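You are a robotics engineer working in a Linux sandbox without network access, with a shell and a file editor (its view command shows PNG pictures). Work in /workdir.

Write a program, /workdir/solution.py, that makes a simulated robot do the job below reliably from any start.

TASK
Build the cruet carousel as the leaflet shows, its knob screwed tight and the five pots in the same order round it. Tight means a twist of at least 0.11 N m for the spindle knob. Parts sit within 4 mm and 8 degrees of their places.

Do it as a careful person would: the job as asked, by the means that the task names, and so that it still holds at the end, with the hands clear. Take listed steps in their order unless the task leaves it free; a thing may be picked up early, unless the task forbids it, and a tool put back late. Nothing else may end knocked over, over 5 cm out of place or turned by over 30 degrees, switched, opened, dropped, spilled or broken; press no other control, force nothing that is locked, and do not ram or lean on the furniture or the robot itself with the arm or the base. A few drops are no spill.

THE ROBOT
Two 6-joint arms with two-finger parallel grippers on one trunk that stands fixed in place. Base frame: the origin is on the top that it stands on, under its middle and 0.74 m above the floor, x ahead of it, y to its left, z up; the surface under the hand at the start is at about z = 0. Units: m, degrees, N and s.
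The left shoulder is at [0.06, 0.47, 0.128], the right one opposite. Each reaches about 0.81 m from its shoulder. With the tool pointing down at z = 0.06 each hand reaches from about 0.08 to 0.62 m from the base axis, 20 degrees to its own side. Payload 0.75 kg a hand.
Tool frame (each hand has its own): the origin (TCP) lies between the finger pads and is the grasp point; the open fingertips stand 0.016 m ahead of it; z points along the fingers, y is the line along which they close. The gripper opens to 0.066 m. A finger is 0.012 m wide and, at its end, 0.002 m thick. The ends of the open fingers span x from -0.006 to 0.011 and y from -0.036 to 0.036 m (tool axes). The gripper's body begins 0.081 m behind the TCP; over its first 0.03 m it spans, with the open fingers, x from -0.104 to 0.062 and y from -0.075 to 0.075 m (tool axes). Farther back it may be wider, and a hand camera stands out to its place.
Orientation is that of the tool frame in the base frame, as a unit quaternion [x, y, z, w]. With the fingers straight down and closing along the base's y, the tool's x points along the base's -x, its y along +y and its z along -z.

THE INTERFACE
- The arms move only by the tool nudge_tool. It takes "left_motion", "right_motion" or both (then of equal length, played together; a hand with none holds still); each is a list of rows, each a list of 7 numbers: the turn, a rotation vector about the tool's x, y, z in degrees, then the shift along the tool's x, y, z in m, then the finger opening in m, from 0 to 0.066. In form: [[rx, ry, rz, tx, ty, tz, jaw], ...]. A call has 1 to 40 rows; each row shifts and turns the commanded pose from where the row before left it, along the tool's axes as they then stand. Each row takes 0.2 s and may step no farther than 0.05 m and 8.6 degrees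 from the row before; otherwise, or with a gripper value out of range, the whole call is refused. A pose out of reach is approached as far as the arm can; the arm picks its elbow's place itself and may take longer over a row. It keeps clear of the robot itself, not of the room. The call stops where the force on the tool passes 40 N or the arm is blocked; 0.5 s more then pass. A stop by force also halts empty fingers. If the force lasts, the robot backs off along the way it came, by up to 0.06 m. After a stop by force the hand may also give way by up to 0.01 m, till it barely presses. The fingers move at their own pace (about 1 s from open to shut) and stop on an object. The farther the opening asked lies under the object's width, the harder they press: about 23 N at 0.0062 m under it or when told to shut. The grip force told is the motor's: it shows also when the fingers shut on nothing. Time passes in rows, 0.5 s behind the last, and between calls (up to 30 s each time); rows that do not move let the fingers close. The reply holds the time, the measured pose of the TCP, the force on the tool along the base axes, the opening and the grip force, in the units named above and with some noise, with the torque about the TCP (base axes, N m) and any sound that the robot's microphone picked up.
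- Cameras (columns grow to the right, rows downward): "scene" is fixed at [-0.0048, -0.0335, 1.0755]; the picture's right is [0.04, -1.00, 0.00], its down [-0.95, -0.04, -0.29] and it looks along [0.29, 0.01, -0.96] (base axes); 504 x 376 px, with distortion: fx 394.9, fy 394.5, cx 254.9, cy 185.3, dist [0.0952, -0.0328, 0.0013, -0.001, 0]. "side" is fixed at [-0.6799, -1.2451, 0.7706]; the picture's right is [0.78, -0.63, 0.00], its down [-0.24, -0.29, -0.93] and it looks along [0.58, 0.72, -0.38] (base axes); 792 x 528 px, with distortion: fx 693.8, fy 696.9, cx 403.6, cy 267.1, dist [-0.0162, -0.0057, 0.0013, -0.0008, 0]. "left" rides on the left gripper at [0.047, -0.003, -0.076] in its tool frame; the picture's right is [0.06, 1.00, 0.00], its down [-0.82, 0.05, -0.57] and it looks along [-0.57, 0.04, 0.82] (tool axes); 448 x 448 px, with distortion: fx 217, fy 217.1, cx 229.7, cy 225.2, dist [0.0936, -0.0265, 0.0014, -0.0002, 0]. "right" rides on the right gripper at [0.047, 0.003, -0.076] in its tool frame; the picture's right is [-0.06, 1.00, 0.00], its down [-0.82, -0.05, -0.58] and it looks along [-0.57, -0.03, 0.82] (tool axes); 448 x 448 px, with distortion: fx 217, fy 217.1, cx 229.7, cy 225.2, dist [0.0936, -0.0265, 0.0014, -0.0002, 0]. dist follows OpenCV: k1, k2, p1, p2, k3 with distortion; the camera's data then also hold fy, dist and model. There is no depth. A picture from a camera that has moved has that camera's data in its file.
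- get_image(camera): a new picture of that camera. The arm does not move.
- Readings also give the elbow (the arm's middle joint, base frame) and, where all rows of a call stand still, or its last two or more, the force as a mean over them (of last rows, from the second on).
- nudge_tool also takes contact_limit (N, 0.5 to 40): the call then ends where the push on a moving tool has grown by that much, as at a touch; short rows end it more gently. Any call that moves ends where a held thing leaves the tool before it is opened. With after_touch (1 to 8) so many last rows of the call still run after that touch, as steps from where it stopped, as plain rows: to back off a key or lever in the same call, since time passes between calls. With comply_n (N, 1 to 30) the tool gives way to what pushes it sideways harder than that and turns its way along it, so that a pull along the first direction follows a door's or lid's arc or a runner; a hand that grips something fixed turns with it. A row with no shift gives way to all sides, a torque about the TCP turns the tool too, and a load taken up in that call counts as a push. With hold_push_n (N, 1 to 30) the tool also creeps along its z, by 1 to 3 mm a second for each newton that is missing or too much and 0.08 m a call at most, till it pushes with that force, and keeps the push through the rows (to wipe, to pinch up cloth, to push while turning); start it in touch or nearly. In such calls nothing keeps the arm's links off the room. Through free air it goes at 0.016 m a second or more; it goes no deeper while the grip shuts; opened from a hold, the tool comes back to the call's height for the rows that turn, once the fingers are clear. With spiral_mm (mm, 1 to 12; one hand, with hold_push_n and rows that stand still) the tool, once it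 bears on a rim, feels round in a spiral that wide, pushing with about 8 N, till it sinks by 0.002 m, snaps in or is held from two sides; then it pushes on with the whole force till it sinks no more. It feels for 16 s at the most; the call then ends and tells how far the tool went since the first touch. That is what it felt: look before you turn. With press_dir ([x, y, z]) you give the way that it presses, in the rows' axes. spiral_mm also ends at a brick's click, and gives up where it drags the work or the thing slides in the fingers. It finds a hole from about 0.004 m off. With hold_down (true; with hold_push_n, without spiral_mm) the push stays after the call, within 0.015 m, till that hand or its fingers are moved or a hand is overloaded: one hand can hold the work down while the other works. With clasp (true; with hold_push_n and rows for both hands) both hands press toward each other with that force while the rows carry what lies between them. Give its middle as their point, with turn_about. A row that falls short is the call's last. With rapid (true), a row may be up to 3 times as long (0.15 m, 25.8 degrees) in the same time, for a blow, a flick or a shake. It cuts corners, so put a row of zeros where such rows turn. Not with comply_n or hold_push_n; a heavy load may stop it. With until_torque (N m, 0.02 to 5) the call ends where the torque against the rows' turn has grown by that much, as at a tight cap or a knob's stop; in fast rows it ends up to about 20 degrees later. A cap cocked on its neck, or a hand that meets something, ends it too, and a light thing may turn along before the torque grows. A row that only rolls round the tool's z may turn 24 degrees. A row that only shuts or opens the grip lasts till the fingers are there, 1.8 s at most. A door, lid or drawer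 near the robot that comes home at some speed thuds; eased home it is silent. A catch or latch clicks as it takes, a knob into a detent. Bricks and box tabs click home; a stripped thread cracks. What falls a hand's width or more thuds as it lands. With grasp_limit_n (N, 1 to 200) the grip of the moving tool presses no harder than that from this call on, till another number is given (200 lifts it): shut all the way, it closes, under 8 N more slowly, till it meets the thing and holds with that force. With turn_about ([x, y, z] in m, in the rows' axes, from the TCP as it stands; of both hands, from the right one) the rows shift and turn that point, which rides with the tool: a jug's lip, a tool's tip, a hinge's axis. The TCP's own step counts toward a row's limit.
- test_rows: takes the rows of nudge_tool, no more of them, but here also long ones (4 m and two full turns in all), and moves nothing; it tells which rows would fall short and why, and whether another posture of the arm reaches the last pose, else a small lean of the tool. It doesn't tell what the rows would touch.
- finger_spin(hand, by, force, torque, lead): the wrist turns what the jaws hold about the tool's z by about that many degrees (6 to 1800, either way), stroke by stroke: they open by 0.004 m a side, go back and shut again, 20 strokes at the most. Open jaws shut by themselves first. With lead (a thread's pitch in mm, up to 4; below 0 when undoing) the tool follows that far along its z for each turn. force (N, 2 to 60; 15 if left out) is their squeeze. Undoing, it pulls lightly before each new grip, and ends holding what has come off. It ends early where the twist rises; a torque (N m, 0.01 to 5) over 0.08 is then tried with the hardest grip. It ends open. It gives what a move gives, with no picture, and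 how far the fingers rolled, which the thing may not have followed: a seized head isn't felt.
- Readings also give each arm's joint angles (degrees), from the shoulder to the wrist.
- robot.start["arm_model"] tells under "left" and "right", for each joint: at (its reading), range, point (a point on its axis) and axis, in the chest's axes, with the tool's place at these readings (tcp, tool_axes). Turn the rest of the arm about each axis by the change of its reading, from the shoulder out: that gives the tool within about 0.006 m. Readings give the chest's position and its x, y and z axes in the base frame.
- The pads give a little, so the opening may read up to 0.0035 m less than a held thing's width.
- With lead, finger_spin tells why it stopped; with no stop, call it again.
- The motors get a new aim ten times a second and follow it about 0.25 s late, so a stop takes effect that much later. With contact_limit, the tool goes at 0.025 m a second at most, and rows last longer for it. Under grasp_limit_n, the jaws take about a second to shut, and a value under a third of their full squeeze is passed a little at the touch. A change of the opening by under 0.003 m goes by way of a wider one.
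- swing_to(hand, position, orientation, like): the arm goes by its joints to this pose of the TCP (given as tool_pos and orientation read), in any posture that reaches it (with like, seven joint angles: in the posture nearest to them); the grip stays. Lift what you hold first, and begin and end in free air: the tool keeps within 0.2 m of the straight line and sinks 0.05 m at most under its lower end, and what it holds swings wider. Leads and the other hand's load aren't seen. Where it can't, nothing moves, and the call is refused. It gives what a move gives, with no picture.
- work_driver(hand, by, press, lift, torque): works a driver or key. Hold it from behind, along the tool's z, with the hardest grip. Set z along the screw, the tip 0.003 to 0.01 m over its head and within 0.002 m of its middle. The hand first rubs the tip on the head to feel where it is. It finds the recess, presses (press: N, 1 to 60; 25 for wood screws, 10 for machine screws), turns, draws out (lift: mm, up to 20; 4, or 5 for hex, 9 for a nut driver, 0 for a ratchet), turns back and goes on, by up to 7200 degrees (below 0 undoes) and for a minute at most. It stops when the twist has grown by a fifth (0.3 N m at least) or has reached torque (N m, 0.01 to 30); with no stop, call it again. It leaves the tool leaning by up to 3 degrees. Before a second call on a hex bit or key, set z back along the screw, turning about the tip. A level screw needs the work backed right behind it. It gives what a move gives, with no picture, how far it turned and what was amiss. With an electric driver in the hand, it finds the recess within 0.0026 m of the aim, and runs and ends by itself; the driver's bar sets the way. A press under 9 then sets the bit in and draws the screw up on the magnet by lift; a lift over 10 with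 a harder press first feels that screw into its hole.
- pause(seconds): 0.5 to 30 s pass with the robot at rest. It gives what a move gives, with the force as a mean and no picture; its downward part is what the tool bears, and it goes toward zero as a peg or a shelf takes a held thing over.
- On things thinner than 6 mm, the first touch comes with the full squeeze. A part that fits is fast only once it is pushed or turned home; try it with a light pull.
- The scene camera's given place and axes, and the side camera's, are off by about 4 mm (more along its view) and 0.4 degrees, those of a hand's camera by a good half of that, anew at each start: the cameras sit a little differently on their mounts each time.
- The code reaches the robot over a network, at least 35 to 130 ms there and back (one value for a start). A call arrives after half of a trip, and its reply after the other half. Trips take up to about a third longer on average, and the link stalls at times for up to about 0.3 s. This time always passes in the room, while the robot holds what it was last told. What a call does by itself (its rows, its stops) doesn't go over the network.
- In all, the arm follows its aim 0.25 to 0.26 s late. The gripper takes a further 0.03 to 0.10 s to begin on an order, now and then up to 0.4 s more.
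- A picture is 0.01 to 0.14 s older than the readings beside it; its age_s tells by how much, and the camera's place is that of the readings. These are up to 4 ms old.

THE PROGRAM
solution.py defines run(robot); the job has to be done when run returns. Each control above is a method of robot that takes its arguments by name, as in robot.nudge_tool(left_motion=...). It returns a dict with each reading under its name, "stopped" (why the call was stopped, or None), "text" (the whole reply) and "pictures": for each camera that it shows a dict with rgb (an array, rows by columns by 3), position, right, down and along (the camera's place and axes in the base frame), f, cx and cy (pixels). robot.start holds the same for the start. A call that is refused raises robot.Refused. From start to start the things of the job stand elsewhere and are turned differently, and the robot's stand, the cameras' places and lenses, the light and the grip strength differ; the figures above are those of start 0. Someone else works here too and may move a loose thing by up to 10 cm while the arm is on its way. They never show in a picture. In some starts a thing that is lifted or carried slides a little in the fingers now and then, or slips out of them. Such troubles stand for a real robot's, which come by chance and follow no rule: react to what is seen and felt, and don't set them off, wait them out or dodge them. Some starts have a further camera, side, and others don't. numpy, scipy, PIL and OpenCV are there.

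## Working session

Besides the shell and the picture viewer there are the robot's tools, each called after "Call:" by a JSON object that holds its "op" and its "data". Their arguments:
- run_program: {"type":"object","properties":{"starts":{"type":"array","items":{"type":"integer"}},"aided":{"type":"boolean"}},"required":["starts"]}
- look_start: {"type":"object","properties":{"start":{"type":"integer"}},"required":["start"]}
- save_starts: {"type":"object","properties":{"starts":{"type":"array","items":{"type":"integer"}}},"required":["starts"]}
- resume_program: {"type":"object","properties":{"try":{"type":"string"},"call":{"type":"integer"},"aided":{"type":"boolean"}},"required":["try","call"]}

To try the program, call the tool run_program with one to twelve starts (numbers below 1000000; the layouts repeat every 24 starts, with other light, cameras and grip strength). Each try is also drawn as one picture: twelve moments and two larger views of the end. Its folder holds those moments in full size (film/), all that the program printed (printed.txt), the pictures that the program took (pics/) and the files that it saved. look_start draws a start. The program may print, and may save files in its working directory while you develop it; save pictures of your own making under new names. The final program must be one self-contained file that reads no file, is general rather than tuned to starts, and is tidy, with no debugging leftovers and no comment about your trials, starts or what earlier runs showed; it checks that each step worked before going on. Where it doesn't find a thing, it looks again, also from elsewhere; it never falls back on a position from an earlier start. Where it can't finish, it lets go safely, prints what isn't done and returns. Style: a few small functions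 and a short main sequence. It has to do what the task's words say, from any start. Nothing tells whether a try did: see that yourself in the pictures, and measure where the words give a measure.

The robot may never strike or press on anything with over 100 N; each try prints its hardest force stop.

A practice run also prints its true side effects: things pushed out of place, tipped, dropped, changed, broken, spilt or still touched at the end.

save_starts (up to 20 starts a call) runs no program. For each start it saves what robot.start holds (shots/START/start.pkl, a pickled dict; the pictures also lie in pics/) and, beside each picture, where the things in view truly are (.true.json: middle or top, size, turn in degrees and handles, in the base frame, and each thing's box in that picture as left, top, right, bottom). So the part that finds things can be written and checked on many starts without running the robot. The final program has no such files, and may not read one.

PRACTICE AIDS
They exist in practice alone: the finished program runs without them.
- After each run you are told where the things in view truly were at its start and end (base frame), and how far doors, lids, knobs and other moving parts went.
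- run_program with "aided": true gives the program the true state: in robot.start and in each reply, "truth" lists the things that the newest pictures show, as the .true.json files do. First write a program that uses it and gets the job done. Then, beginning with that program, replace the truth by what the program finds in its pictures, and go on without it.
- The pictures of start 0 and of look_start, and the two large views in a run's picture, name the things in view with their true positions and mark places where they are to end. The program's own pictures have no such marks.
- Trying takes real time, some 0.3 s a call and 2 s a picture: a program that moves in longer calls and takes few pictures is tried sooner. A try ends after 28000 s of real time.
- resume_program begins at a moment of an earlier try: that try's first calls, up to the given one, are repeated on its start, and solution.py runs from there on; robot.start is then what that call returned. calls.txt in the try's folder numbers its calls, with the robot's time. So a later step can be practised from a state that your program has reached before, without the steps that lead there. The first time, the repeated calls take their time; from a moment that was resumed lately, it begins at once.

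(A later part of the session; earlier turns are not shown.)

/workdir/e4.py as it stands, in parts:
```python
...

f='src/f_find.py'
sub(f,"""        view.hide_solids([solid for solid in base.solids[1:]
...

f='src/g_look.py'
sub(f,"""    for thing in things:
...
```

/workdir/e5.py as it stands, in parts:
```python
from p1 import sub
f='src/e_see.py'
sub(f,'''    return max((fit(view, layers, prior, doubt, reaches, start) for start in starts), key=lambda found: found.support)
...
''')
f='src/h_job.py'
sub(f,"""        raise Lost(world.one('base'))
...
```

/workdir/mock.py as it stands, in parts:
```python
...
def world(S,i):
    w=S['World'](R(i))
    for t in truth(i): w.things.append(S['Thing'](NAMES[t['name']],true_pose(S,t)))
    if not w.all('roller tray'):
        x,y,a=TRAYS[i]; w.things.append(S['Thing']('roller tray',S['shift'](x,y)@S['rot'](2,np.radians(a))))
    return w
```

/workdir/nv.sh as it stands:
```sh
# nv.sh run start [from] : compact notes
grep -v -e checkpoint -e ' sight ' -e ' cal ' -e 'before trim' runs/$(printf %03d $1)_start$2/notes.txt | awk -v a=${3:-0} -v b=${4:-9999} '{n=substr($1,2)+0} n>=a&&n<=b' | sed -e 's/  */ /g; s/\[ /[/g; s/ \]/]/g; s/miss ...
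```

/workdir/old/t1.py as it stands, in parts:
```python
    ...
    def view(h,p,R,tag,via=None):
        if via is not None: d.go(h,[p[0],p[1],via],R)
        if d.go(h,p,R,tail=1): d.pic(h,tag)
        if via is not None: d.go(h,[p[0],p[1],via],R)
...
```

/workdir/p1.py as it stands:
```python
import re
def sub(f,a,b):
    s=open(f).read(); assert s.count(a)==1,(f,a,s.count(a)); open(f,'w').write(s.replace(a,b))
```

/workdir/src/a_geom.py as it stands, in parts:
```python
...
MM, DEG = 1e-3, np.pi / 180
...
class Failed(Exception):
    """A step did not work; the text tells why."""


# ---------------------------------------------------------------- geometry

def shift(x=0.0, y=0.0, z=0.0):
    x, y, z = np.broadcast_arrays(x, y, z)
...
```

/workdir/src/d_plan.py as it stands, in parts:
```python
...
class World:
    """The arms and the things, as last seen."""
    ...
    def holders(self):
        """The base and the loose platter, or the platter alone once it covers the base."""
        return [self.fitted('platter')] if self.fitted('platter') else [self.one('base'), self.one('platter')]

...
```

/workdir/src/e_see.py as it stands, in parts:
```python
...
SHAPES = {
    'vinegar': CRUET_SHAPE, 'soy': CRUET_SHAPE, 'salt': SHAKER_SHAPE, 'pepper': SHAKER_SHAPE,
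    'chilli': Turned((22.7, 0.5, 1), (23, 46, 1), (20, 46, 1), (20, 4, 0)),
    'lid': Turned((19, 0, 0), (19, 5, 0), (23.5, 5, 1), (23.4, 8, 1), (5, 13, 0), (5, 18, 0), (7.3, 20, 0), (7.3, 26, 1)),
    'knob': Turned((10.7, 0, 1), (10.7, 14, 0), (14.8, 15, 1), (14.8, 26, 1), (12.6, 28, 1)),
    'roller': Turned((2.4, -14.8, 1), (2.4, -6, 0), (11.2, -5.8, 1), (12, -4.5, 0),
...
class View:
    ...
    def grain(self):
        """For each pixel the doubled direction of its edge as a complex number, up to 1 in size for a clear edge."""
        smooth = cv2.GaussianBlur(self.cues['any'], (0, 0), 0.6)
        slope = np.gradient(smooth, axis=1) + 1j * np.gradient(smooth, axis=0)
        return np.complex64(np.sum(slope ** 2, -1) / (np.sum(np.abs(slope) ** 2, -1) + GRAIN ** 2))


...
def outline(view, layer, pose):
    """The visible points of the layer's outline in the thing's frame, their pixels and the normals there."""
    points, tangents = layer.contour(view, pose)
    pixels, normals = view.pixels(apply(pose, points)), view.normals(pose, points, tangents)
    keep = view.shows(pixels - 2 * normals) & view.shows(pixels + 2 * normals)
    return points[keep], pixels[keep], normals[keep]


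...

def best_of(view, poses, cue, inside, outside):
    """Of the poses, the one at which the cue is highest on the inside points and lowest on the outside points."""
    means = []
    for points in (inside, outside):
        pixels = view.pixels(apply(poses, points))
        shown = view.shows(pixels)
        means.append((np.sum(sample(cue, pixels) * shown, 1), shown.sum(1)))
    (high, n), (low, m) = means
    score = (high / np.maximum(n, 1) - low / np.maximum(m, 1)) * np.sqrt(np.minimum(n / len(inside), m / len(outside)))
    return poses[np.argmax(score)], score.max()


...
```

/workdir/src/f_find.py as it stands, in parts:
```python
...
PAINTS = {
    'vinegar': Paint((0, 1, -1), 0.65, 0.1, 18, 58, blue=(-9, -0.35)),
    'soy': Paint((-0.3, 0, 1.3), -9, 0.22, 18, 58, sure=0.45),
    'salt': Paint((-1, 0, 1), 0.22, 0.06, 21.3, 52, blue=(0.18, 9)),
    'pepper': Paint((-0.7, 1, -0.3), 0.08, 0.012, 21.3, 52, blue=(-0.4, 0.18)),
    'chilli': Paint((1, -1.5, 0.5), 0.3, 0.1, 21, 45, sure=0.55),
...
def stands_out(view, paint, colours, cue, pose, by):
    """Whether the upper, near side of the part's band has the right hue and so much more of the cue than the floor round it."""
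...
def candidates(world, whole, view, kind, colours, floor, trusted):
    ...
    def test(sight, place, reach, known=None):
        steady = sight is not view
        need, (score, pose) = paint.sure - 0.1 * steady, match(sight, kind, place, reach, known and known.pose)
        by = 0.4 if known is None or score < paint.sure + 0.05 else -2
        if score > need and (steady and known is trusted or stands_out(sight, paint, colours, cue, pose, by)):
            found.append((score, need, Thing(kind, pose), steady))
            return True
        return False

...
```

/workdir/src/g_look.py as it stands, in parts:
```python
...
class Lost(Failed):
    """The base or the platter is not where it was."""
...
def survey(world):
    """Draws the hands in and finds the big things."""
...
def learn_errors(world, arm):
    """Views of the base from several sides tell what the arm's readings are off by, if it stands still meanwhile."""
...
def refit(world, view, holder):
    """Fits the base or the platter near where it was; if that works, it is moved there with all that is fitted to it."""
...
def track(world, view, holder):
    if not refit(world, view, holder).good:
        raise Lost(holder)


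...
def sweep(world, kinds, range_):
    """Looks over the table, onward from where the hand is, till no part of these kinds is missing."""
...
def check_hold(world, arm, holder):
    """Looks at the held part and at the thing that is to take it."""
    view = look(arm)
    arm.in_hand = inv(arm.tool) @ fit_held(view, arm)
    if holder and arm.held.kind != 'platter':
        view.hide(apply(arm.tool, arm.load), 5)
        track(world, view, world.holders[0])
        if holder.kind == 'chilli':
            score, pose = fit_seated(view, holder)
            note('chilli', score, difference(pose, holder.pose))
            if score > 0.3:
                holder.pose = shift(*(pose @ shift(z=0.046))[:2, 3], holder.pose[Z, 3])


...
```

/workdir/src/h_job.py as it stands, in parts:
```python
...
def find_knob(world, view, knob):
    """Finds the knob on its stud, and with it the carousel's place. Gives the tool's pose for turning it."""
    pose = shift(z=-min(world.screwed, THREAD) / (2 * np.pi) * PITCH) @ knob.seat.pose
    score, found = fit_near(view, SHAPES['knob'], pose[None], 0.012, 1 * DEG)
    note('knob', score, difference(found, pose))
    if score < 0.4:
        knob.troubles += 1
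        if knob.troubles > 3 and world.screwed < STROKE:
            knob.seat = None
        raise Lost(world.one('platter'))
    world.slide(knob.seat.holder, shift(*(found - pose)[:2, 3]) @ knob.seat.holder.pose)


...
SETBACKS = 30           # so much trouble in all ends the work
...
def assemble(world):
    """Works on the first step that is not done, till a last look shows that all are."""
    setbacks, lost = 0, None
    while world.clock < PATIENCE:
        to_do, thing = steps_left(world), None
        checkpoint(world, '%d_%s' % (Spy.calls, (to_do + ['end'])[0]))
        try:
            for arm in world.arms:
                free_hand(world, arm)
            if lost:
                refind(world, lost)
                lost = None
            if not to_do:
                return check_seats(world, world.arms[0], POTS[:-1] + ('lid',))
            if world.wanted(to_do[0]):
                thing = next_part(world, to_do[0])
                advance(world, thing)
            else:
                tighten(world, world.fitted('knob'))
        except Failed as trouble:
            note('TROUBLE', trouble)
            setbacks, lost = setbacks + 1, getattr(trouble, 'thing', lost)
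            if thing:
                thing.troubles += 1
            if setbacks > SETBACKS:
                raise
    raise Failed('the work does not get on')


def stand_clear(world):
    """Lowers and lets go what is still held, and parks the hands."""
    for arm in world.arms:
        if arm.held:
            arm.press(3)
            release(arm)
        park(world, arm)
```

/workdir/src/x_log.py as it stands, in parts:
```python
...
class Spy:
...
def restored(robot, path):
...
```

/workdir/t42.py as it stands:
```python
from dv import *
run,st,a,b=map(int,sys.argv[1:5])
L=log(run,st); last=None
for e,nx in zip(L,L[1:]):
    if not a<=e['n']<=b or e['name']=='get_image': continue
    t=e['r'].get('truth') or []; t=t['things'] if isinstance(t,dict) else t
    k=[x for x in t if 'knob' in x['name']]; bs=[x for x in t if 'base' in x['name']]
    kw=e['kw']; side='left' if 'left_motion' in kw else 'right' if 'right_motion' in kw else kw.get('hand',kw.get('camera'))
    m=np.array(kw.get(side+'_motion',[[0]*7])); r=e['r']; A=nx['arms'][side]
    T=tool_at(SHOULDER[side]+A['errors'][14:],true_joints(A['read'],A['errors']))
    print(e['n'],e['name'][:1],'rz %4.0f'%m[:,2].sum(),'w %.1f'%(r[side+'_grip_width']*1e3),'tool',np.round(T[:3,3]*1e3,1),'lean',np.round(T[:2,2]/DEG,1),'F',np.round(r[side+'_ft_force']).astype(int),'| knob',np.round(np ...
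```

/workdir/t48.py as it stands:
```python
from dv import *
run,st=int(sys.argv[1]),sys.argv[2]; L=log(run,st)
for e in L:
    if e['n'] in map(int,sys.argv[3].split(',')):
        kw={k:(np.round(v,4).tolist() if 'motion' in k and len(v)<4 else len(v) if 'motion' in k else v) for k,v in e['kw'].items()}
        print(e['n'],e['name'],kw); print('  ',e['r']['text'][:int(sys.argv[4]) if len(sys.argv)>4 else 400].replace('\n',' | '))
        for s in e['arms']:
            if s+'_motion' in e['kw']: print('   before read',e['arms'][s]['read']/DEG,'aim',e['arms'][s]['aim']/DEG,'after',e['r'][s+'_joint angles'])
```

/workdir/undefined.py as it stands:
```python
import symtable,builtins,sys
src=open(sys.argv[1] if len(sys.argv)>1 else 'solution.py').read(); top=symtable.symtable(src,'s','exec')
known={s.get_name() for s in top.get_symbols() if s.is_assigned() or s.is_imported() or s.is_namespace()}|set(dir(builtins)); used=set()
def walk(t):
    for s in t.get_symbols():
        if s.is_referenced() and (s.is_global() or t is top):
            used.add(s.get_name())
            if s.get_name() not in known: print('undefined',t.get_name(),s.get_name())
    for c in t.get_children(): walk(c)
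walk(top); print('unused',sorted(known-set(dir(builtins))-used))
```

```bash
cd /workdir; cat > e1.py <<'EOF'
from p1 import sub
sub('src/e_see.py', """def best_of(view, poses, cue""", """def one_sidedness(view, shape, pose):
    \"\"\"How much of the agreement comes from one direction alone, as it does along a straight edge.\"\"\"
    _, pixels, normals = outline(view, shape, pose)
    (u, v), directions = (pixels + 0.5).astype(int).T, (normals @ (1, -1j)) ** 2
    agreements = (view.grain[v, u] * directions).real
    return abs(np.mean((agreements - agreements.mean()) * directions))


def best_of(view, poses, cue""")
sub('src/f_find.py', """        if score > need and (steady and known is trusted or stands_out(sight, paint, colours, cue, pose, by)):
""", """        if (score > need and one_sidedness(sight, SHAPES[kind], pose) < 0.62 * score
                and (steady and known is trusted or stands_out(sight, paint, colours, cue, pose, by))):
""")
sub('src/a_geom.py', '''    """A step did not work; the text tells why."""
''', '''    """A step did not work; the text tells why."""


class Stuck(Failed):
    """Trying again would not help."""
''')
sub('src/g_look.py', """    if not refit(world, view, holder).good:
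        raise Lost(holder)
""", """    found = refit(world, view, holder)
    if not found.good:
        raise Lost(holder)
    return found.pose
""")
sub('src/g_look.py', """    track(world, view, world.holders[0])
    if thing.kind != 'platter' and not sits""", """    holder = track(world, view, world.holders[0])
    if thing.kind == 'platter' and (holder - thing.pose)[Z, 3] > 5.5 * MM:
        thing.seat = None
        raise Stuck('the platter does not lie down on the rollers')
    if thing.kind != 'platter' and not sits""")
sub('src/h_job.py', """            if setbacks > SETBACKS:
""", """            if setbacks > SETBACKS or isinstance(trouble, Stuck):
""")
sub('src/h_job.py', '''    """Finds the knob on its stud, and with it the carousel's place. Gives the tool's pose for turning it."""''', '''    """Finds the knob on its stud, and with it the carousel's place."""''')
EOF
python e1.py; cat > m5.py <<'EOF'
RESUME = None
PROBE = True
def run(robot):
    try:
        if RESUME: world = restored(robot, RESUME)
        else:
            robot = Spy(robot); world = robot.world = World(robot)
            survey(world)
            for arm in world.arms[::-1]: learn_errors(world, arm)
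            sweep(world, PAINTS, 0.32)
        try: assemble(world)
        except Failed as e: print('FAILED', e); traceback.print_exc()
        stand_clear(world)
    except Exception: traceback.print_exc()
EOF
sh build.sh m5.py; python undefined.py; mkdir -p old/src_0530; cp src/*.py m5.py old/src_0530
```

```text
unused ['LOG', '_', 'fork', 'run', 'true_pose']
```

Call:
{"op": "run_program", "data": {"starts": [89,88,72,74], "aided": true}}

```text
start 89: the program ran to its end; ended at 1989 s after 1001 calls; force stops 0; side effects: none; picture: runs/027_start89/film.png
truly, at the start (base frame, m): cruet stand base middle [0.337, -0.015, 0.051], turned -90.0 degrees; roller middle [0.385, 0.347, 0.017], turned -16.0 degrees; roller middle [0.484, 0.041, 0.012], turned 67.0 degrees; roller middle [0.168, 0.064, 0.012], turned -66.0 degrees; roller middle [0.248, 0.187, 0.017], turned -83.0 degrees; roller middle [0.365, 0.18, 0.017], turned 59.0 degrees; roller middle [0.344, 0.244, 0.017], turned -117.0 degrees; cruet platter middle [0.38, -0.282, 0.028], turned -71.0 degrees; soy cruet middle [0.239, 0.478, 0.043], turned -22.0 degrees; vinegar cruet middle [0.485, 0.379, 0.048], turned 121.0 degrees; salt shaker middle [0.605, 0.271, 0.032], turned 13.0 degrees; pepper shaker middle [0.64, 0.43, 0.032], turned -49.0 degrees; chilli pot middle [0.406, 0.286, 0.028], turned 13.0 degrees; chilli pot lid middle [0.121, -0.128, 0.014], turned 85.0 degrees; spindle knob middle [0.503, -0.045, 0.014], turned -75.0 degrees; roller tray middle [0.371, 0.295, 0.013], turned -90.0 degrees
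truly, at the end (base frame, m): cruet stand base middle [0.337, -0.015, 0.051], turned -90.0 degrees; roller middle [0.337, 0.059, 0.032], turned -90.0 degrees; roller middle [0.337, -0.089, 0.032], turned 90.0 degrees; roller middle [0.401, -0.052, 0.032], turned 150.0 degrees; roller middle [0.4, 0.022, 0.032], turned 31.0 degrees; roller middle [0.272, -0.052, 0.032], turned 30.0 degrees; roller middle [0.273, 0.022, 0.032], turned 150.0 degrees; cruet platter middle [0.337, -0.014, 0.067], turned -46.0 degrees; soy cruet middle [0.239, 0.478, 0.043], turned -22.0 degrees; vinegar cruet middle [0.487, 0.379, 0.048], turned 121.0 degrees; salt shaker middle [0.605, 0.271, 0.032], turned 13.0 degrees; pepper shaker middle [0.64, 0.43, 0.032], turned -49.0 degrees; chilli pot middle [0.407, 0.286, 0.028], turned 13.0 degrees; chilli pot lid middle [0.121, -0.128, 0.014], turned 85.0 degrees; spindle knob middle [0.545, -0.055, 0.014], turned -119.0 degrees; roller tray middle [0.372, 0.295, 0.013], turned -90.0 degrees
Traceback (most recent call last):
  File "solution.py", line 2210, in run
    try: assemble(world)
         ~~~~~~~~^^^^^^^
  File "solution.py", line 2122, in assemble
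    thing = next_part(world, to_do[0])
  File "solution.py", line 2071, in next_part
    search_for(world, kind)
    ~~~~~~~~~~^^^^^^^^^^^^^
  File "solution.py", line 1701, in search_for
    sweep(world, [kind], range_)
    ~~~~~^^^^^^^^^^^^^^^^^^^^^^^
  File "solution.py", line 1682, in sweep
    view = look_at(world, arm, last, range_)
  File "solution.py", line 1562, in look_at
    travel(world, arm, viewpoint(world, arm, place, range_, arm.q if near is None else near, slant))
    ~~~~~~^^^^^^^^^^^^^^^^^^^^^^^^^^^^^^^^^^^^^^^^^^^^^^^^^^^^^^^^^^^^^^^^^^^^^^^^^^^^^^^^^^^^^^^^^^
  File "solution.py", line 691, in travel
    arm.follow(np.vstack([lead_in] + [paced(arm.shoulder, leg, stride) for leg in legs]))
    ~~~~~~~~~~^^^^^^^^^^^^^^^^^^^^^^^^^^^^^^^^^^^^^^^^^^^^^^^^^^^^^^^^^^^^^^^^^^^^^^^^^^^
  File "solution.py", line 422, in follow
    reply = self.nudge(rows[first:first + 40], **options)
  File "solution.py", line 386, in nudge
    self.take(self.robot.nudge_tool(**{self.side + '_motion': np.asarray(rows).tolist()}, **options))
              ~~~~~~~~~~~~~~~~~~~~~^^^^^^^^^^^^^^^^^^^^^^^^^^^^^^^^^^^^^^^^^^^^^^^^^^^^^^^^^^^^^^^^^
  File "solution.py", line 2159, in call
    if Spy.calls > 1000: raise RuntimeError('call cap')
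                         ^^^^^^^^^^^^^^^^^^^^^^^^^^^^^^
RuntimeError: call cap

start 88: the program ran to its end; ended at 641 s after 308 calls; force stops 0; side effects: none; picture: runs/027_start88/film.png
truly, at the start (base frame, m): cruet stand base middle [0.356, 0.004, 0.051], turned 6.0 degrees; roller middle [0.191, 0.487, 0.012], turned 26.0 degrees; roller middle [0.005, 0.334, 0.012], turned -110.0 degrees; roller middle [0.083, 0.208, 0.012], turned 14.0 degrees; roller middle [0.547, 0.303, 0.012], turned 168.0 degrees; roller middle [0.098, 0.081, 0.012], turned -143.0 degrees; roller middle [0.324, 0.205, 0.017], turned -82.0 degrees; cruet platter middle [0.361, -0.275, 0.028], turned -90.0 degrees; soy cruet middle [0.436, 0.379, 0.048], turned -90.0 degrees; vinegar cruet middle [0.398, 0.29, 0.048], turned -164.0 degrees; salt shaker middle [0.509, 0.441, 0.032], turned -110.0 degrees; pepper shaker middle [0.326, 0.283, 0.037], turned 179.0 degrees; chilli pot middle [0.129, -0.033, 0.023], turned -72.0 degrees; chilli pot lid middle [0.072, -0.172, 0.014], turned 141.0 degrees; spindle knob middle [-0.013, -0.244, 0.014], turned -85.0 degrees; roller tray middle [0.321, 0.295, 0.013], turned -90.0 degrees
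truly, at the end (base frame, m): cruet stand base middle [0.356, 0.004, 0.051], turned 6.0 degrees; roller middle [0.312, 0.064, 0.032], turned -54.0 degrees; roller middle [0.326, -0.064, 0.032], turned 66.0 degrees; roller middle [0.283, -0.004, 0.032], turned 6.0 degrees; roller middle [0.386, 0.072, 0.032], turned -115.0 degrees; roller middle [0.399, -0.056, 0.032], turned 127.0 degrees; roller middle [0.43, 0.012, 0.032], turned 6.0 degrees; cruet platter middle [0.356, 0.005, 0.067], turned -52.0 degrees; soy cruet middle [0.436, 0.379, 0.048], turned -90.0 degrees; vinegar cruet middle [0.398, 0.29, 0.048], turned -164.0 degrees; salt shaker middle [0.509, 0.441, 0.032], turned -110.0 degrees; pepper shaker middle [0.326, 0.283, 0.037], turned 179.0 degrees; chilli pot middle [0.129, -0.033, 0.023], turned -72.0 degrees; chilli pot lid middle [0.072, -0.172, 0.014], turned 141.0 degrees; spindle knob middle [0.356, 0.004, 0.111], turned -150.0 degrees; cruet carousel leaflet middle [0.592, 0.001, 0.133], turned -90.0 degrees
FAILED no free way for the left arm
Traceback (most recent call last):
  File "solution.py", line 2210, in run
    try: assemble(world)
         ~~~~~~~~^^^^^^^
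  File "solution.py", line 2125, in assemble
    tighten(world, world.fitted('knob'))
    ~~~~~~~^^^^^^^^^^^^^^^^^^^^^^^^^^^^^
  File "solution.py", line 1993, in tighten
    arm, idle, resisted = reach_knob(world, knob), [0.04], False
                          ~~~~~~~~~~^^^^^^^^^^^^^
  File "solution.py", line 1950, in reach_knob
    travel(world, arm, joints_for(arm.shoulder, goal @ shift(z=-BACK_OFF), stretch=True))
    ~~~~~~^^^^^^^^^^^^^^^^^^^^^^^^^^^^^^^^^^^^^^^^^^^^^^^^^^^^^^^^^^^^^^^^^^^^^^^^^^^^^^^
  File "solution.py", line 687, in travel
    legs = route(world, arm, lead_in[-1] if len(lead_in) else arm.q, goal)
  File "solution.py", line 671, in route
    raise Failed(f'no free way for the {arm.side} arm')
<run_path>.Failed: no free way for the left arm
Traceback (most recent call last):
  File "solution.py", line 2212, in run
    stand_clear(world)
    ~~~~~~~~~~~^^^^^^^
  File "solution.py", line 2142, in stand_clear
    park(world, arm)
    ~~~~^^^^^^^^^^^^
  File "solution.py", line 696, in park
    travel(world, arm, PARKED)
    ~~~~~~^^^^^^^^^^^^^^^^^^^^
  File "solution.py", line 687, in travel
    legs = route(world, arm, lead_in[-1] if len(lead_in) else arm.q, goal)
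  File "solution.py", line 671, in route
    raise Failed(f'no free way for the {arm.side} arm')
<run_path>.Failed: no free way for the left arm

start 72: the program ran to its end; ended at 831 s after 368 calls; force stops 0; side effects: none; picture: runs/027_start72/film.png
truly, at the start (base frame, m): cruet stand base middle [0.29, -0.037, 0.051], turned -93.0 degrees; roller middle [0.093, 0.25, 0.012], turned -102.0 degrees; roller middle [0.448, 0.191, 0.017], turned 45.0 degrees; roller middle [0.44, 0.326, 0.017], turned -90.0 degrees; roller middle [0.391, 0.155, 0.017], turned -55.0 degrees; roller middle [0.544, 0.195, 0.012], turned 6.0 degrees; roller middle [0.45, 0.011, 0.012], turned 167.0 degrees; cruet platter middle [0.361, -0.325, 0.028], turned -90.0 degrees; soy cruet middle [0.556, 0.274, 0.043], turned 97.0 degrees; vinegar cruet middle [0.36, 0.269, 0.048], turned 161.0 degrees; salt shaker middle [0.06, 0.155, 0.032], turned -53.0 degrees; pepper shaker middle [0.386, 0.448, 0.032], turned -172.0 degrees; chilli pot middle [0.062, 0.33, 0.023], turned -141.0 degrees; chilli pot lid middle [0.086, -0.194, 0.014], turned 171.0 degrees; spindle knob middle [0.084, -0.061, 0.014], turned -60.0 degrees; platter tray middle [0.321, -0.325, 0.006], turned -90.0 degrees
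truly, at the end (base frame, m): cruet stand base middle [0.29, -0.038, 0.051], turned -93.0 degrees; roller middle [0.352, -0.079, 0.032], turned 147.0 degrees; roller middle [0.224, -0.072, 0.032], turned -153.0 degrees; roller middle [0.228, 0.002, 0.032], turned 147.0 degrees; roller middle [0.294, 0.035, 0.032], turned 87.0 degrees; roller middle [0.286, -0.113, 0.032], turned -93.0 degrees; roller middle [0.356, -0.005, 0.032], turned 27.0 degrees; cruet platter middle [0.29, -0.038, 0.067], turned -58.0 degrees; soy cruet middle [0.261, -0.105, 0.093], turned 125.0 degrees; vinegar cruet middle [0.345, -0.084, 0.093], turned 128.0 degrees; salt shaker middle [0.215, -0.034, 0.082], turned -167.0 degrees; pepper shaker middle [0.272, 0.033, 0.082], turned -82.0 degrees; chilli pot middle [0.353, 0.001, 0.073], turned -4.0 degrees; chilli pot lid middle [0.352, 0.001, 0.103], turned 141.0 degrees; spindle knob middle [0.29, -0.038, 0.105], turned -109.0 degrees; platter tray middle [0.321, -0.325, 0.006], turned -90.0 degrees

start 74: the program ran to its end; ended at 1018 s after 416 calls; force stops 0; side effects: none; picture: runs/027_start74/film.png
truly, at the start (base frame, m): cruet stand base middle [0.3, -0.052, 0.051], turned -90.0 degrees; roller middle [0.095, 0.266, 0.012], turned 101.0 degrees; roller middle [0.369, 0.202, 0.017], turned 94.0 degrees; roller middle [0.186, 0.273, 0.017], turned 130.0 degrees; roller middle [0.269, 0.373, 0.017], turned 84.0 degrees; roller middle [0.279, 0.131, 0.017], turned 114.0 degrees; roller middle [0.456, 0.026, 0.012], turned 158.0 degrees; cruet platter middle [0.361, -0.325, 0.028], turned -90.0 degrees; soy cruet middle [0.368, 0.302, 0.048], turned 25.0 degrees; vinegar cruet middle [0.253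, 0.433, 0.043], turned 84.0 degrees; salt shaker middle [0.429, 0.187, 0.037], turned 37.0 degrees; pepper shaker middle [0.619, 0.268, 0.032], turned 166.0 degrees; chilli pot middle [0.124, -0.007, 0.023], turned 51.0 degrees; chilli pot lid middle [0.114, -0.189, 0.014], turned 2.0 degrees; spindle knob middle [0.11, -0.118, 0.014], turned -67.0 degrees; roller tray middle [0.321, 0.245, 0.013], turned -90.0 degrees
truly, at the end (base frame, m): cruet stand base middle [0.295, -0.05, 0.051], turned -91.0 degrees; roller middle [0.231, -0.012, 0.032], turned 149.0 degrees; roller middle [0.293, -0.125, 0.032], turned 89.0 degrees; roller middle [0.357, -0.089, 0.032], turned 149.0 degrees; roller middle [0.36, -0.014, 0.032], turned -151.0 degrees; roller middle [0.231, -0.086, 0.032], turned -151.0 degrees; cruet platter middle [0.294, -0.051, 0.067], turned -52.0 degrees; soy cruet middle [0.275, -0.122, 0.093], turned -40.0 degrees; vinegar cruet middle [0.355, -0.09, 0.093], turned 96.0 degrees; salt shaker middle [0.221, -0.052, 0.082], turned -119.0 degrees; pepper shaker middle [0.269, 0.02, 0.082], turned -100.0 degrees; chilli pot middle [0.352, -0.006, 0.073], turned -19.0 degrees; chilli pot lid middle [0.352, -0.006, 0.103], turned -19.0 degrees; spindle knob middle [0.295, -0.05, 0.105], turned -105.0 degrees; platter tray middle [0.321, -0.325, 0.006], turned -90.0 degrees
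```

```bash
cd /workdir; n=$(grep -n "choice knob" runs/027_start89/notes.txt | head -1 | cut -d: -f2 | cut -d' ' -f1 | tr -d '#'); sh nv.sh 27 89 $((n-6)) $((n+110)) | head -70; echo ......; sh nv.sh 27 88 270 320 | uniq | head -40
```

```text
#158 refit platter 0.9593 590 [-0.44 0.23 2.39][0.11 0.7 -0.82]
#160 choice knob right 3.575 0.03 20.06 True
#162 pick change [-0.18 0.16 7.26][0.49 0.53 0.67]
#164 pick error [0.29 -0.49 0.22][1.08 -0.08 2.25]
#165 width 0.0283
#166 STOPPED nudge_tool stopped in row 9 (right hand): the held thing left the tool; the commanded pose is now the measured one
#166 TROUBLE the right arm was stopped: stopped in row 9 (right hand): the held thing left the tool; the commanded pose is now the measured one
#170 TROUBLE the knob is not where it was
#176 sweep right [0.26 -0.14 0.] 604 ['lid'] 
#178 sweep right [0.3 -0.38 0.] 535 ['lid'] 
#180 sweep right [0.58 -0.39 0.] 487 [] 
#182 sweep right [0.45 -0.01 0.] 455 ['chilli'] 
#185 sweep left [0.41 0.26 0.] 390 ['chilli', 'salt', 'vinegar'] 
#187 sweep left [0.14 0.2 0.] 330 [] 
#189 sweep left [0.29 0.44 0.] 288 ['soy', 'vinegar', 'pepper'] 
#191 sweep left [0.6 0.4 0.] 256 ['pepper', 'vinegar', 'salt'] 
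#193 sweep left [0.65 0.35 0.] 227 ['pepper', 'salt'] 
#195 sweep left [0.1 0. 0.] 206 ['lid'] 
#197 sweep left [0.13 0.28 0.] 181 [] 
#199 sweep left [0.38 0.5 0.] 163 ['chilli', 'pepper'] 
#201 sweep left [0.23 0.53 0.] 155 ['chilli', 'vinegar', 'soy'] 
#203 sweep left [0.4 0.17 0.] 145 ['salt'] 
#206 sweep right [0.12 -0.25 0.] 116 ['lid'] 
#208 sweep right [0.18 -0.37 0.] 89 [] 
#210 sweep right [0.46 -0.35 0.] 72 [] 
#212 sweep right [0.51 -0.23 0.] 58 [] 
#214 sweep right [0.65 -0.25 0.] 54 [] 
#216 sweep right [0.71 -0.3 0.] 49 [] 
#218 sweep right [0.52 -0.44 0.] 46 [] 
#220 sweep right [0.58 -0.52 0.] 45 [] 
#222 sweep right [0.72 -0.51 0.] 44 [] 
#224 sweep right [0.4 -0.4 0.] 43 [] 
#226 sweep right [0.04 -0.18 0.] 35 ['lid'] 
#228 sweep right [0. -0.11 0.] 32 ['lid'] 
#230 sweep right [0.01 -0.28 0.] 31 [] 
#232 sweep right [0.23 -0.21 0.] 30 ['chilli'] 
#234 sweep right [0.35 -0.12 0.05] 28 [] 
#236 sweep right [0.23 -0.04 0.] 26 ['lid'] 
#238 sweep right [0.49 -0.11 0.] 25 ['lid'] 
#241 sweep left [0.53 0.09 0.] 18 ['salt'] 
#243 sweep left [0.67 0.23 0.] 15 ['salt'] 
#245 sweep left [0.11 0.13 0.] 7 ['lid'] 
#247 sweep left [0.02 0.07 0.] 6 ['lid'] 
#249 sweep left [0.1 0.34 0.] 2 ['soy'] 
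#251 sweep left [0.32 0.28 0.] 1 ['chilli'] 
#253 sweep left [0.62 0.55 0.] 0 ['pepper'] 
#255 sweep left [0.53 0.4 0.] 649 ['vinegar', 'salt', 'pepper'] 
#257 sweep left [0.3 0.24 0.] 607 ['chilli'] 
#259 sweep left [0.22 0.01 0.] 578 [] 
#261 sweep left [0.12 0.2 0.] 549 ['lid'] 
#263 sweep left [0.3 0.41 0.] 512 ['chilli'] 
#265 sweep left [0.42 0.06 0.] 484 [] 
#268 sweep right [0.38 -0.27 0.] 444 [] 
#270 sweep right [0.16 -0.21 0.] 400 ['lid'] 
......
#271 TROUBLE the grip on the knob did not take
#273 TROUBLE the knob is not where it was
#275 choice knob right 1.795 0.03 10.06 True
#277 pick change [-0.08 -0.02 0.02][1.09 -1.33 0.41]
#279 pick error [-0.11 0.05 -0.15][1.31 -0.22 0.9]
#280 width 0.0283
#282 held knob 0.6248 [-0.56 2.03 0.1][1.17 0.78 0.13]
#282 refit platter 0.8234 504 [-0.12 0.13 0.12][-0.36 -1.87 -0.88]
#284 hover error [0.12 -0.23 -0.19][-0.02 0.32 -2.67]
#285 put error [0.24 -0.16 -0.2][-0.08 -0.1 -0.65]
#289 refit platter 0.8806 494 [-0.45 0.31 -0.08][0.35 1.22 -0.54]
#289 seated knob 0.7165 [0.12 -0.78 -0.11][-0.84 -1.76 0.14] 0.787
#292 refit platter 0.9252 628 [-0.48 0.04 -0.33][0.32 -0.19 -0.7]
#292 knob 0.714 [-0.26 0.15 0.7][-0. -1.6 0.38]
#296 STOPPED nudge_tool stopped in row 2 (left hand): the force on the tool changed by as much as was asked; the commanded pose now lies on the row's line, as far along a
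#296 TROUBLE the left arm was stopped: stopped in row 2 (left hand): the force on the tool changed by as much as was asked; the commanded pose now lies on the row's line,
#300 refit platter 0.9504 645 [-0.18 -0.37 -0.04][-0.1 1.85 -0.66]
#300 knob 0.6478 [0.04 0.18 3.38][0.03 -0.72 -0.06]
#302 STOPPED nudge_tool stopped in row 2 (left hand): the force on the tool changed by as much as was asked; the commanded pose now lies on the row's line, as far along a
#302 TROUBLE the left arm was stopped: stopped in row 2 (left hand): the force on the tool changed by as much as was asked; the commanded pose now lies on the row's line,
#306 refit platter 0.9293 651 [-0.43 0.09 0.1][0.39 0.71 -0.79]
#306 knob 0.6803 [0.13 -0.09 -3.49][0.05 -1.21 0.29]
#308 STOPPED nudge_tool stopped in row 2 (left hand): the force on the tool changed by as much as was asked; the commanded pose now lies on the row's line, as far along a
#308 TROUBLE the left arm was stopped: stopped in row 2 (left hand): the force on the tool changed by as much as was asked; the commanded pose now lies on the row's line,
#308 TROUBLE no free way for the left arm
```

View /workdir/runs/027_start89/film.png

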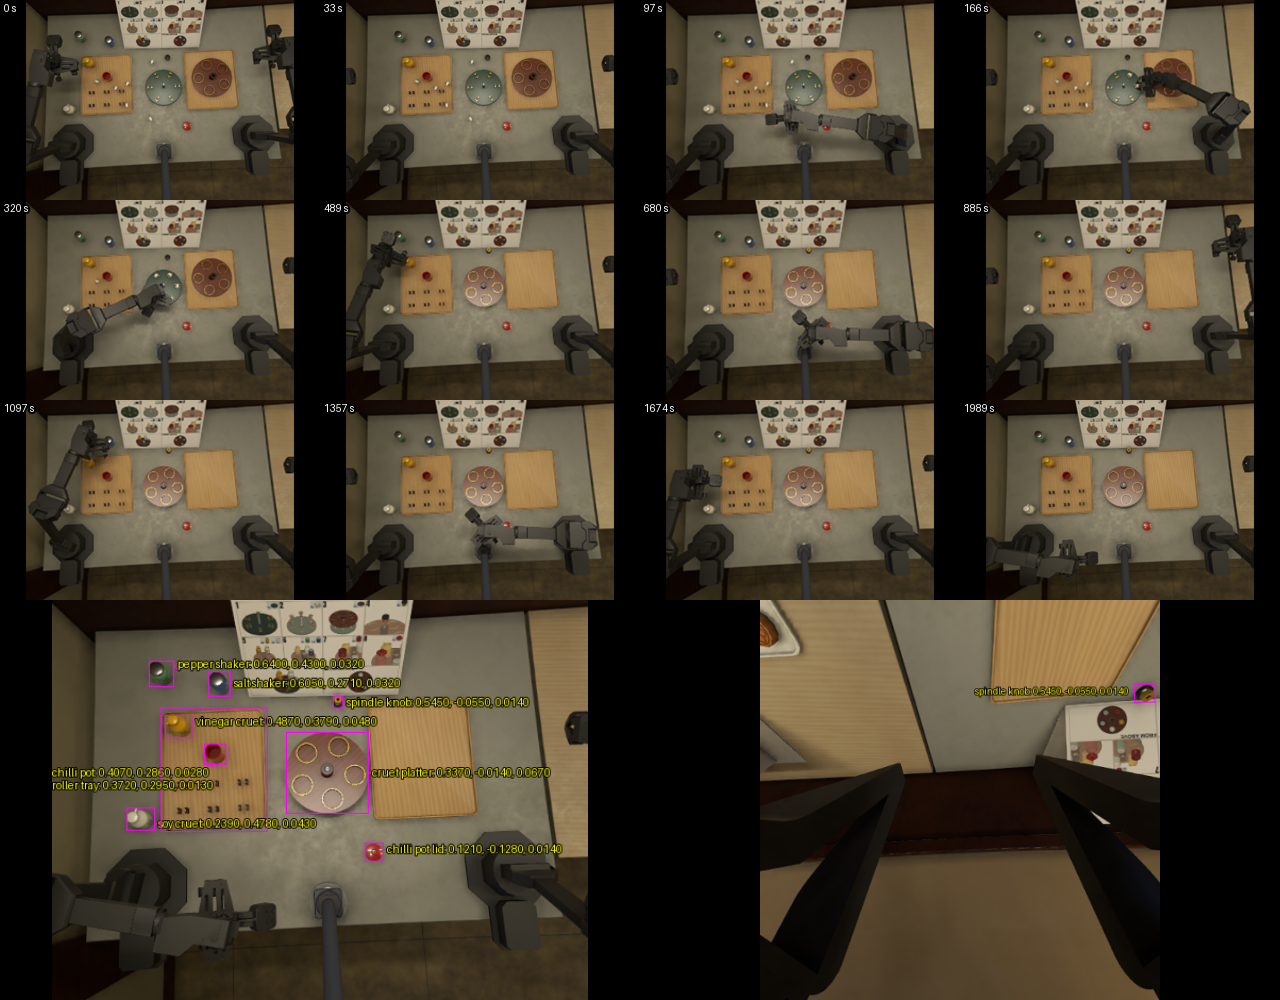

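```bash
cd /workdir; python t42.py 27 88 284 309 | cut -c1-200; python t48.py 27 88 296,308 | cut -c1-600; sh nv.sh 27 88 0 271 | grep -A0 "TROUBLE\|STOPP" | cut -c1-130; sh nv.sh 27 88 258 271
```

```text
284 n rz   -0 w 28.3 tool [358.1   8.7 130.3] lean [7.8 9.4] F [11 17  2] | knob [356   5 120] -150.0 [6.0] q [34.8 58. ] aim-read [ 0.  -2.7 -0.5  0.2  0.1]
285 n rz   -0 w 28.3 tool [358.    8.3 121.3] lean [7.8 9.5] F [ 2  5 10] | knob [356   4 111] -150.0 [6.0] q [34.8 59.8] aim-read [-0.1 -0.2 -0.5  0.1  0.2]
286 n rz    0 w 41.4 tool [358.7   7.8 119.2] lean [7.8 9.2] F [1 1 3] | knob [356   4 111] -150.0 [6.0] q [35.  59.8] aim-read [-0.1 -0.4 -0.5  0.3  0.2]
287 n rz    1 w 41.4 tool [350.8  -1.5 173.2] lean [7.6 9.3] F [ 0 -1 -6] | knob [356   4 111] -150.0 [6.0] q [31.8 55. ] aim-read [ 0.2 -2.6 -0.9  0.   0.1]
288 n rz   -5 w 66.0 tool [345.3 -13.2 237.5] lean [10.4 16.6] F [ 8 15  7] | knob [356   4 111] -150.0 [6.0] q [22.9 58.8] aim-read [-0.4 -2.3 -0.9  0.4  0.3]
290 n rz   55 w 66.0 tool [ 323.  -471.1  423.1] lean [21.6  0.4] F [6 1 9] | knob [356   4 111] -150.0 [6.0] q [-22.4  76. ] aim-read [-0.2 -1.3 -0.2 -0.   0.6]
291 n rz  -86 w 50.2 tool [357.7  12.2 168.6] lean [-0.8 -0.1] F [-8 13 -4] | knob [356   4 111] -150.0 [6.0] q [47.3 26.2] aim-read [-0.5 -2.3  2.6  0.5 -1.2]
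293 n rz   -0 w 50.2 tool [357.8   4.5 140.8] lean [-0.6 -0.4] F [ 14 -21   6] | knob [356   4 111] -150.0 [6.0] q [46.5 33. ] aim-read [-0.4 -4.   1.4  0.8 -0.6]
294 n rz   -1 w 50.2 tool [358.9   9.6 141.1] lean [-1.   0.5] F [ 4 -5 -3] | knob [356   4 111] -150.0 [6.0] q [46.5 33.1] aim-read [ 0.  -3.9  1.3  0.7 -0.3]
295 n rz    0 w 50.2 tool [359.    8.7 143.8] lean [-0.8  0.1] F [ 3 -5 -2] | knob [356   4 111] -150.0 [6.0] q [46.4 32.7] aim-read [-0.4 -3.8  1.6  0.5 -0.7]
296 n rz    0 w 50.2 tool [357.6   7.2 143.8] lean [-0.7 -0.2] F [-8 14 -6] | knob [356   4 111] -150.0 [6.0] q [46.1 33.2] aim-read [ 0.  -2.3  0.1 -0.  -0.1]
297 s rz    0 w 50.2 tool [357.1   7.6 145.8] lean [-0.8 -0.2] F [ 5 -7  0] | knob [356   4 111] -150.0 [6.0] q [46.1 32.9] aim-read [ 0.  -2.3  0.4  0.1 -0.5]
298 n rz  275 w 50.2 tool [349.7  14.7 183.9] lean [ 0.5 -0.6] F [-2  3 -5] | knob [356   4 111] -150.0 [6.0] q [43.5 30.3] aim-read [ 0.6  0.3  3.  -0.8 -4.6]
299 n rz   11 w 50.2 tool [349.6  14.2 184.6] lean [ 0.7 -0.7] F [ 11 -16   5] | knob [356   4 111] -150.0 [6.0] q [43.5 30.2] aim-read [-0.1 -2.2 -0.6 -0.2  0.1]
301 n rz   -1 w 50.2 tool [358.1  10.4 145. ] lean [ 0.3 -0.2] F [ 1 -5  4] | knob [356   4 111] -150.0 [6.0] q [44.2 36.6] aim-read [ 0.2  0.1 -1.1 -0.3  0.5]
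302 n rz   -0 w 50.2 tool [357.3  10.9 138.3] lean [0. 0.] F [-9 13 -6] | knob [356   4 111] -150.0 [6.0] q [43.9 38.4] aim-read [ 0.  -1.7 -0.2 -0.  -0. ]
303 s rz    0 w 50.2 tool [357.8  11.5 135.6] lean [0.1 0.3] F [ 10 -14   4] | knob [356   4 111] -150.0 [6.0] q [43.9 38.9] aim-read [ 0.  -1.7 -0.7 -0.2  0.3]
304 n rz -274 w 50.2 tool [355.9  18.3 180.7] lean [ 0.2 -0.5] F [ 2 -2 -3] | knob [356   4 111] -150.0 [6.0] q [43.8 30.4] aim-read [-0.3 -1.6  7.8  0.1 -7.6]
305 n rz  -11 w 50.2 tool [355.7  18.5 181.7] lean [ 0.1 -0.5] F [  9 -12   4] | knob [356   4 111] -150.0 [6.0] q [43.7 30.2] aim-read [-0.  -2.  -0.7  0.1 -0. ]
307 n rz    0 w 50.2 tool [356.6   9.2 139.4] lean [-0.4  0.7] F [-11  17  -4] | knob [356   4 111] -150.0 [6.0] q [45.6 35. ] aim-read [-0.2 -0.5 -0.5  0.  -0.4]
296 nudge_tool {'left_motion': 4, 'contact_limit': 20}
   t: 612.9 | left_tool_pos: [0.3566, 0.012, 0.149] | left_orientation: [-0.661, 0.749, 0.022, -0.033] | left_ft_force: [-8.4, 13.5, -5.8] | left_torque: [-0.18, -0.2, 0.01] | left_grip_width: 0.0502 | left_grasp_force: 0.0 | left_joint angles: [55.5, 46.2, 0.0, 33.2, 4.3, 102.6, 139.2] | left_elbow: [0.2055, 0.2566, 0.2909] | right_tool_pos: [0.3186, -0.478, 0.4215] | right_orientation: [0.003, 0.98, -0.03, 0.195] | righ
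   before read [ -55.37   46.36   32.74   -4.19  103.18 -139.3 ] aim [ -55.75   42.56   34.39   -3.68  102.49 -139.25] after [55.5, 46.2, 0.0, 33.2, 4.3, 102.6, 139.2]
308 nudge_tool {'left_motion': [[1.2537, 1.4522, 0.1206, -0.0008, 0.0014, -0.0082, 0.05], [0.1693, 0.2241, -0.0012, 0.0004, -0.001, 0.0074, 0.05], [0.0952, 0.1226, 0.0018, 0.0002, -0.0006, 0.004, 0.05]], 'contact_limit': 20}
   t: 641.1 | left_tool_pos: [0.3551, 0.0126, 0.1372] | left_orientation: [-0.659, 0.752, 0.024, -0.028] | left_ft_force: [-6.7, 9.9, -3.5] | left_torque: [-0.13, -0.15, 0.04] | left_grip_width: 0.0502 | left_grasp_force: 0.1 | left_joint angles: [55.9, 45.3, 0.0, 37.2, 3.6, 99.9, 138.9] | left_elbow: [0.2042, 0.2611, 0.2982] | right_tool_pos: [0.3186, -0.4775, 0.4213] | right_orientation: [0.002, 0.98, -0.031, 0.195] | r
   before read [ -55.77   45.6    35.03   -3.59  101.91 -138.9 ] aim [ -55.97   45.13   34.55   -3.56  101.52 -138.77] after [55.9, 45.3, 0.0, 37.2, 3.6, 99.9, 138.9]
#186 TROUBLE the left arm was stopped: out of reach
--
#195 TROUBLE the left arm was stopped: out of reach
--
#204 TROUBLE the left arm was stopped: out of reach
--
#213 TROUBLE the left arm was stopped: out of reach
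--
#222 TROUBLE the left arm was stopped: out of reach
--
#257 STOPPED nudge_tool stopped in row 2 (right hand): it sank and bears again, or is held from two sides; the commanded pose is n
--
#271 TROUBLE the grip on the knob did not take
#262 refit platter 0.8272 573 [-0.44 0.28 31.96][0.21 1.97 -0.52]
#264 choice knob right 1.754 0.03 9.993 True
#266 pick change [-0.03 0.01 3.07][-0.58 0.45 0.42]
#268 pick error [0.04 0.06 -0.22][-0.52 -0.85 1.25]
#269 width 0.0002
#271 TROUBLE the grip on the knob did not take
```

```bash
cd /workdir; for s in 72 74; do grep "TROUBLE\|STOPP" runs/027_start$s/notes.txt | cut -c1-110; sh nv.sh 27 $s | grep "centred\|stroke\|twist\|probe" | cut -c1-100; done; grep "TROUBLE\|STOPP" runs/027_start89/notes.txt | head -5 | cut -c1-110
```

```text
#62 TROUBLE the roller has been moved
#79 TROUBLE the soy is not where it was
#115 TROUBLE the roller is not where it was
#132 TROUBLE no grip on the roller is free
#247 STOPPED nudge_tool stopped in row 15 (right hand): the torque grew by the amount asked; the commanded pos
#194 centred [0.28 0.04 0.65][-0.32 0.76 -1.18]
#196 probe 0.3519 in tool [-1.92 -0.95 0.75] w 0.0268
#197 stroke 144.5 0.05989 0.0268 [0.74 1.83 19.15] 0
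#198 probe 0.4298 in tool [-1.37 -0.53 -0.14] w 0.0268
#201 centred [0.07 0.18 -0.][0.06 -0.33 -1.32]
#203 probe 0.3866 in tool [-2.13 -0.36 0.93] w 0.0268
#204 stroke 144 0.06912 0.0268 [0.57 1.97 19.14] 289.5
#205 probe 0.4 in tool [-0.67 -0.47 0.11] w 0.0268
#208 centred [0.11 0.16 -0.][0.41 -0.28 -1.51]
#210 probe 0.4074 in tool [-1.02 0.16 0.98] w 0.0272
#211 stroke 144.5 0.07106 0.0272 [0.65 1.4 18.71] 578.3
#212 probe 0.4328 in tool [0.35 -0.48 -0.58] w 0.0272
#215 centred [-0.01 0.12 -0.][0.36 -0.52 -2.12]
#217 probe 0.3961 in tool [-0.25 -0.07 0.45] w 0.0272
#218 stroke 144.5 0.05896 0.0271 [0.46 1.65 17.83] 867.2
#219 probe 0.4128 in tool [0.59 0.25 -0.94] w 0.0271
#222 centred [0.12 0.15 -0.][0.7 0.38 -2.]
#224 probe 0.4831 in tool [-0.36 0.02 0.41] w 0.0283
#225 stroke 144.4 0.02928 0.0283 [0.74 2.21 18.63] 1156
#226 probe 0.4622 in tool [0.49 -0.02 0.23] w 0.0283
#229 centred [0.08 0.14 -0.][0.22 -0.15 -1.92]
#231 probe 0.5158 in tool [0.22 -0.12 1.01] w 0.0282
#232 stroke 144.1 0.04022 0.0282 [0.68 1.45 18.62] 1446
#233 probe 0.4861 in tool [0.94 -0.25 0.69] w 0.0282
#236 centred [-0.02 0.13 0.][0.71 -0.11 -0.92]
#238 probe 0.4946 in tool [-0.32 -0.05 2.38] w 0.0282
#239 stroke 144.3 0.03909 0.0282 [0.65 2.32 19.44] 1734
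#240 probe 0.4629 in tool [0.82 0.2 1.51] w 0.0282
#244 centred [0.22 0.1 0.64][0.74 -0.04 -2.28]
#246 probe 0.5163 in tool [0.89 0.13 1.13] w 0.0284
#247 stroke -8.64 -0.1799 0.0284 [0.88 1.46 18.65] 2023
#248 probe 0.4341 in tool [2.41 0.62 0.6] w 0.0284
#253 twist 0.04959 [0.11, 0.17, 0.17, 0.18, 0.17]
#283 STOPPED nudge_tool stopped in row 16 (right hand): the torque grew by the amount asked; the commanded pos
#322 STOPPED nudge_tool stopped in row 12 (left hand): the held thing left the tool; the commanded pose is now
#322 TROUBLE the left arm was stopped: stopped in row 12 (left hand): the held thing left the tool; the comman
#326 TROUBLE the soy is not where it was
#224 centred [0.67 -0.4 0.42][0.32 -0.1 0.97]
#226 probe 0.3741 in tool [-1.68 0.16 3.17] w 0.0259
#227 stroke 144.2 0.08588 0.026 [-1.26 1.76 21.25] 0
#228 probe 0.4171 in tool [-1.49 1.61 2.18] w 0.026
#231 centred [0.81 -0.27 0.][0.03 -0.42 0.79]
#233 probe 0.3281 in tool [-2.12 0.67 2.65] w 0.026
#234 stroke 144.3 0.08584 0.0262 [-2.16 2.75 20.73] 289.2
#235 probe 0.4528 in tool [-2.01 1.42 1.67] w 0.0262
#241 centred [1.14 -0.66 0.71][0.61 1.43 0.92]
#243 probe 0.3291 in tool [-2.45 1.07 3.37] w 0.0265
#244 stroke 144.5 0.07291 0.0264 [-3.1 4.78 20.58] 578.4
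#245 probe 0.3955 in tool [-2.19 1.49 2.05] w 0.0264
#250 centred [0.79 -0.49 0.75][0.87 0.09 0.6]
#252 probe 0.4352 in tool [-0.53 1.19 3.11] w 0.0268
#253 stroke 144.3 0.04264 0.0265 [-0.86 2.16 20.96] 867.5
#254 probe 0.4129 in tool [-0.35 1.37 2.16] w 0.0265
#258 centred [0.65 -0.29 0.39][-0.8 0.1 0.48]
#260 probe 0.4428 in tool [1.02 0.96 3.03] w 0.0268
#261 stroke 144.1 0.07416 0.0265 [-0.3 0.6 20.91] 1157
#262 probe 0.4813 in tool [1.21 1.47 2.4] w 0.0265
#265 centred [0.62 -0.14 0.][-0.69 0.1 -0.25]
#267 probe 0.4482 in tool [0.57 1.03 2.19] w 0.0269
#268 stroke 144.1 0.05468 0.0264 [-0.94 1.2 19.89] 1445
#269 probe 0.4455 in tool [0.58 1.56 1.95] w 0.0264
#272 centred [0.55 -0.11 -0.][-0.41 0.17 0.05]
#274 probe 0.458 in tool [0.54 0.91 3.27] w 0.027
#275 stroke 144.5 0.05136 0.027 [-1.58 1.66 20.29] 1734
#276 probe 0.4577 in tool [0.38 1.64 2.68] w 0.027
#280 centred [0.45 -0.15 0.77][-0.03 0.15 -0.15]
#282 probe 0.4601 in tool [1.72 1.19 3.19] w 0.027
#283 stroke -2.603 -0.1005 0.0272 [-0.98 1.02 20.37] 2023
#284 probe 0.4647 in tool [1.8 0.24 2.49] w 0.0272
#293 twist 0.0638 [0.05, 0.1, 0.07, 0.13, 0.11, 0.14, 0.15, 0.19, 0.2]
#153 STOPPED nudge_tool stopped in row 2 (right hand): it sank and bears again, or is held from two sides; the
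#166 STOPPED nudge_tool stopped in row 9 (right hand): the held thing left the tool; the commanded pose is now
#166 TROUBLE the right arm was stopped: stopped in row 9 (right hand): the held thing left the tool; the comma
#170 TROUBLE the knob is not where it was
#364 TROUBLE no loose knob was found
```

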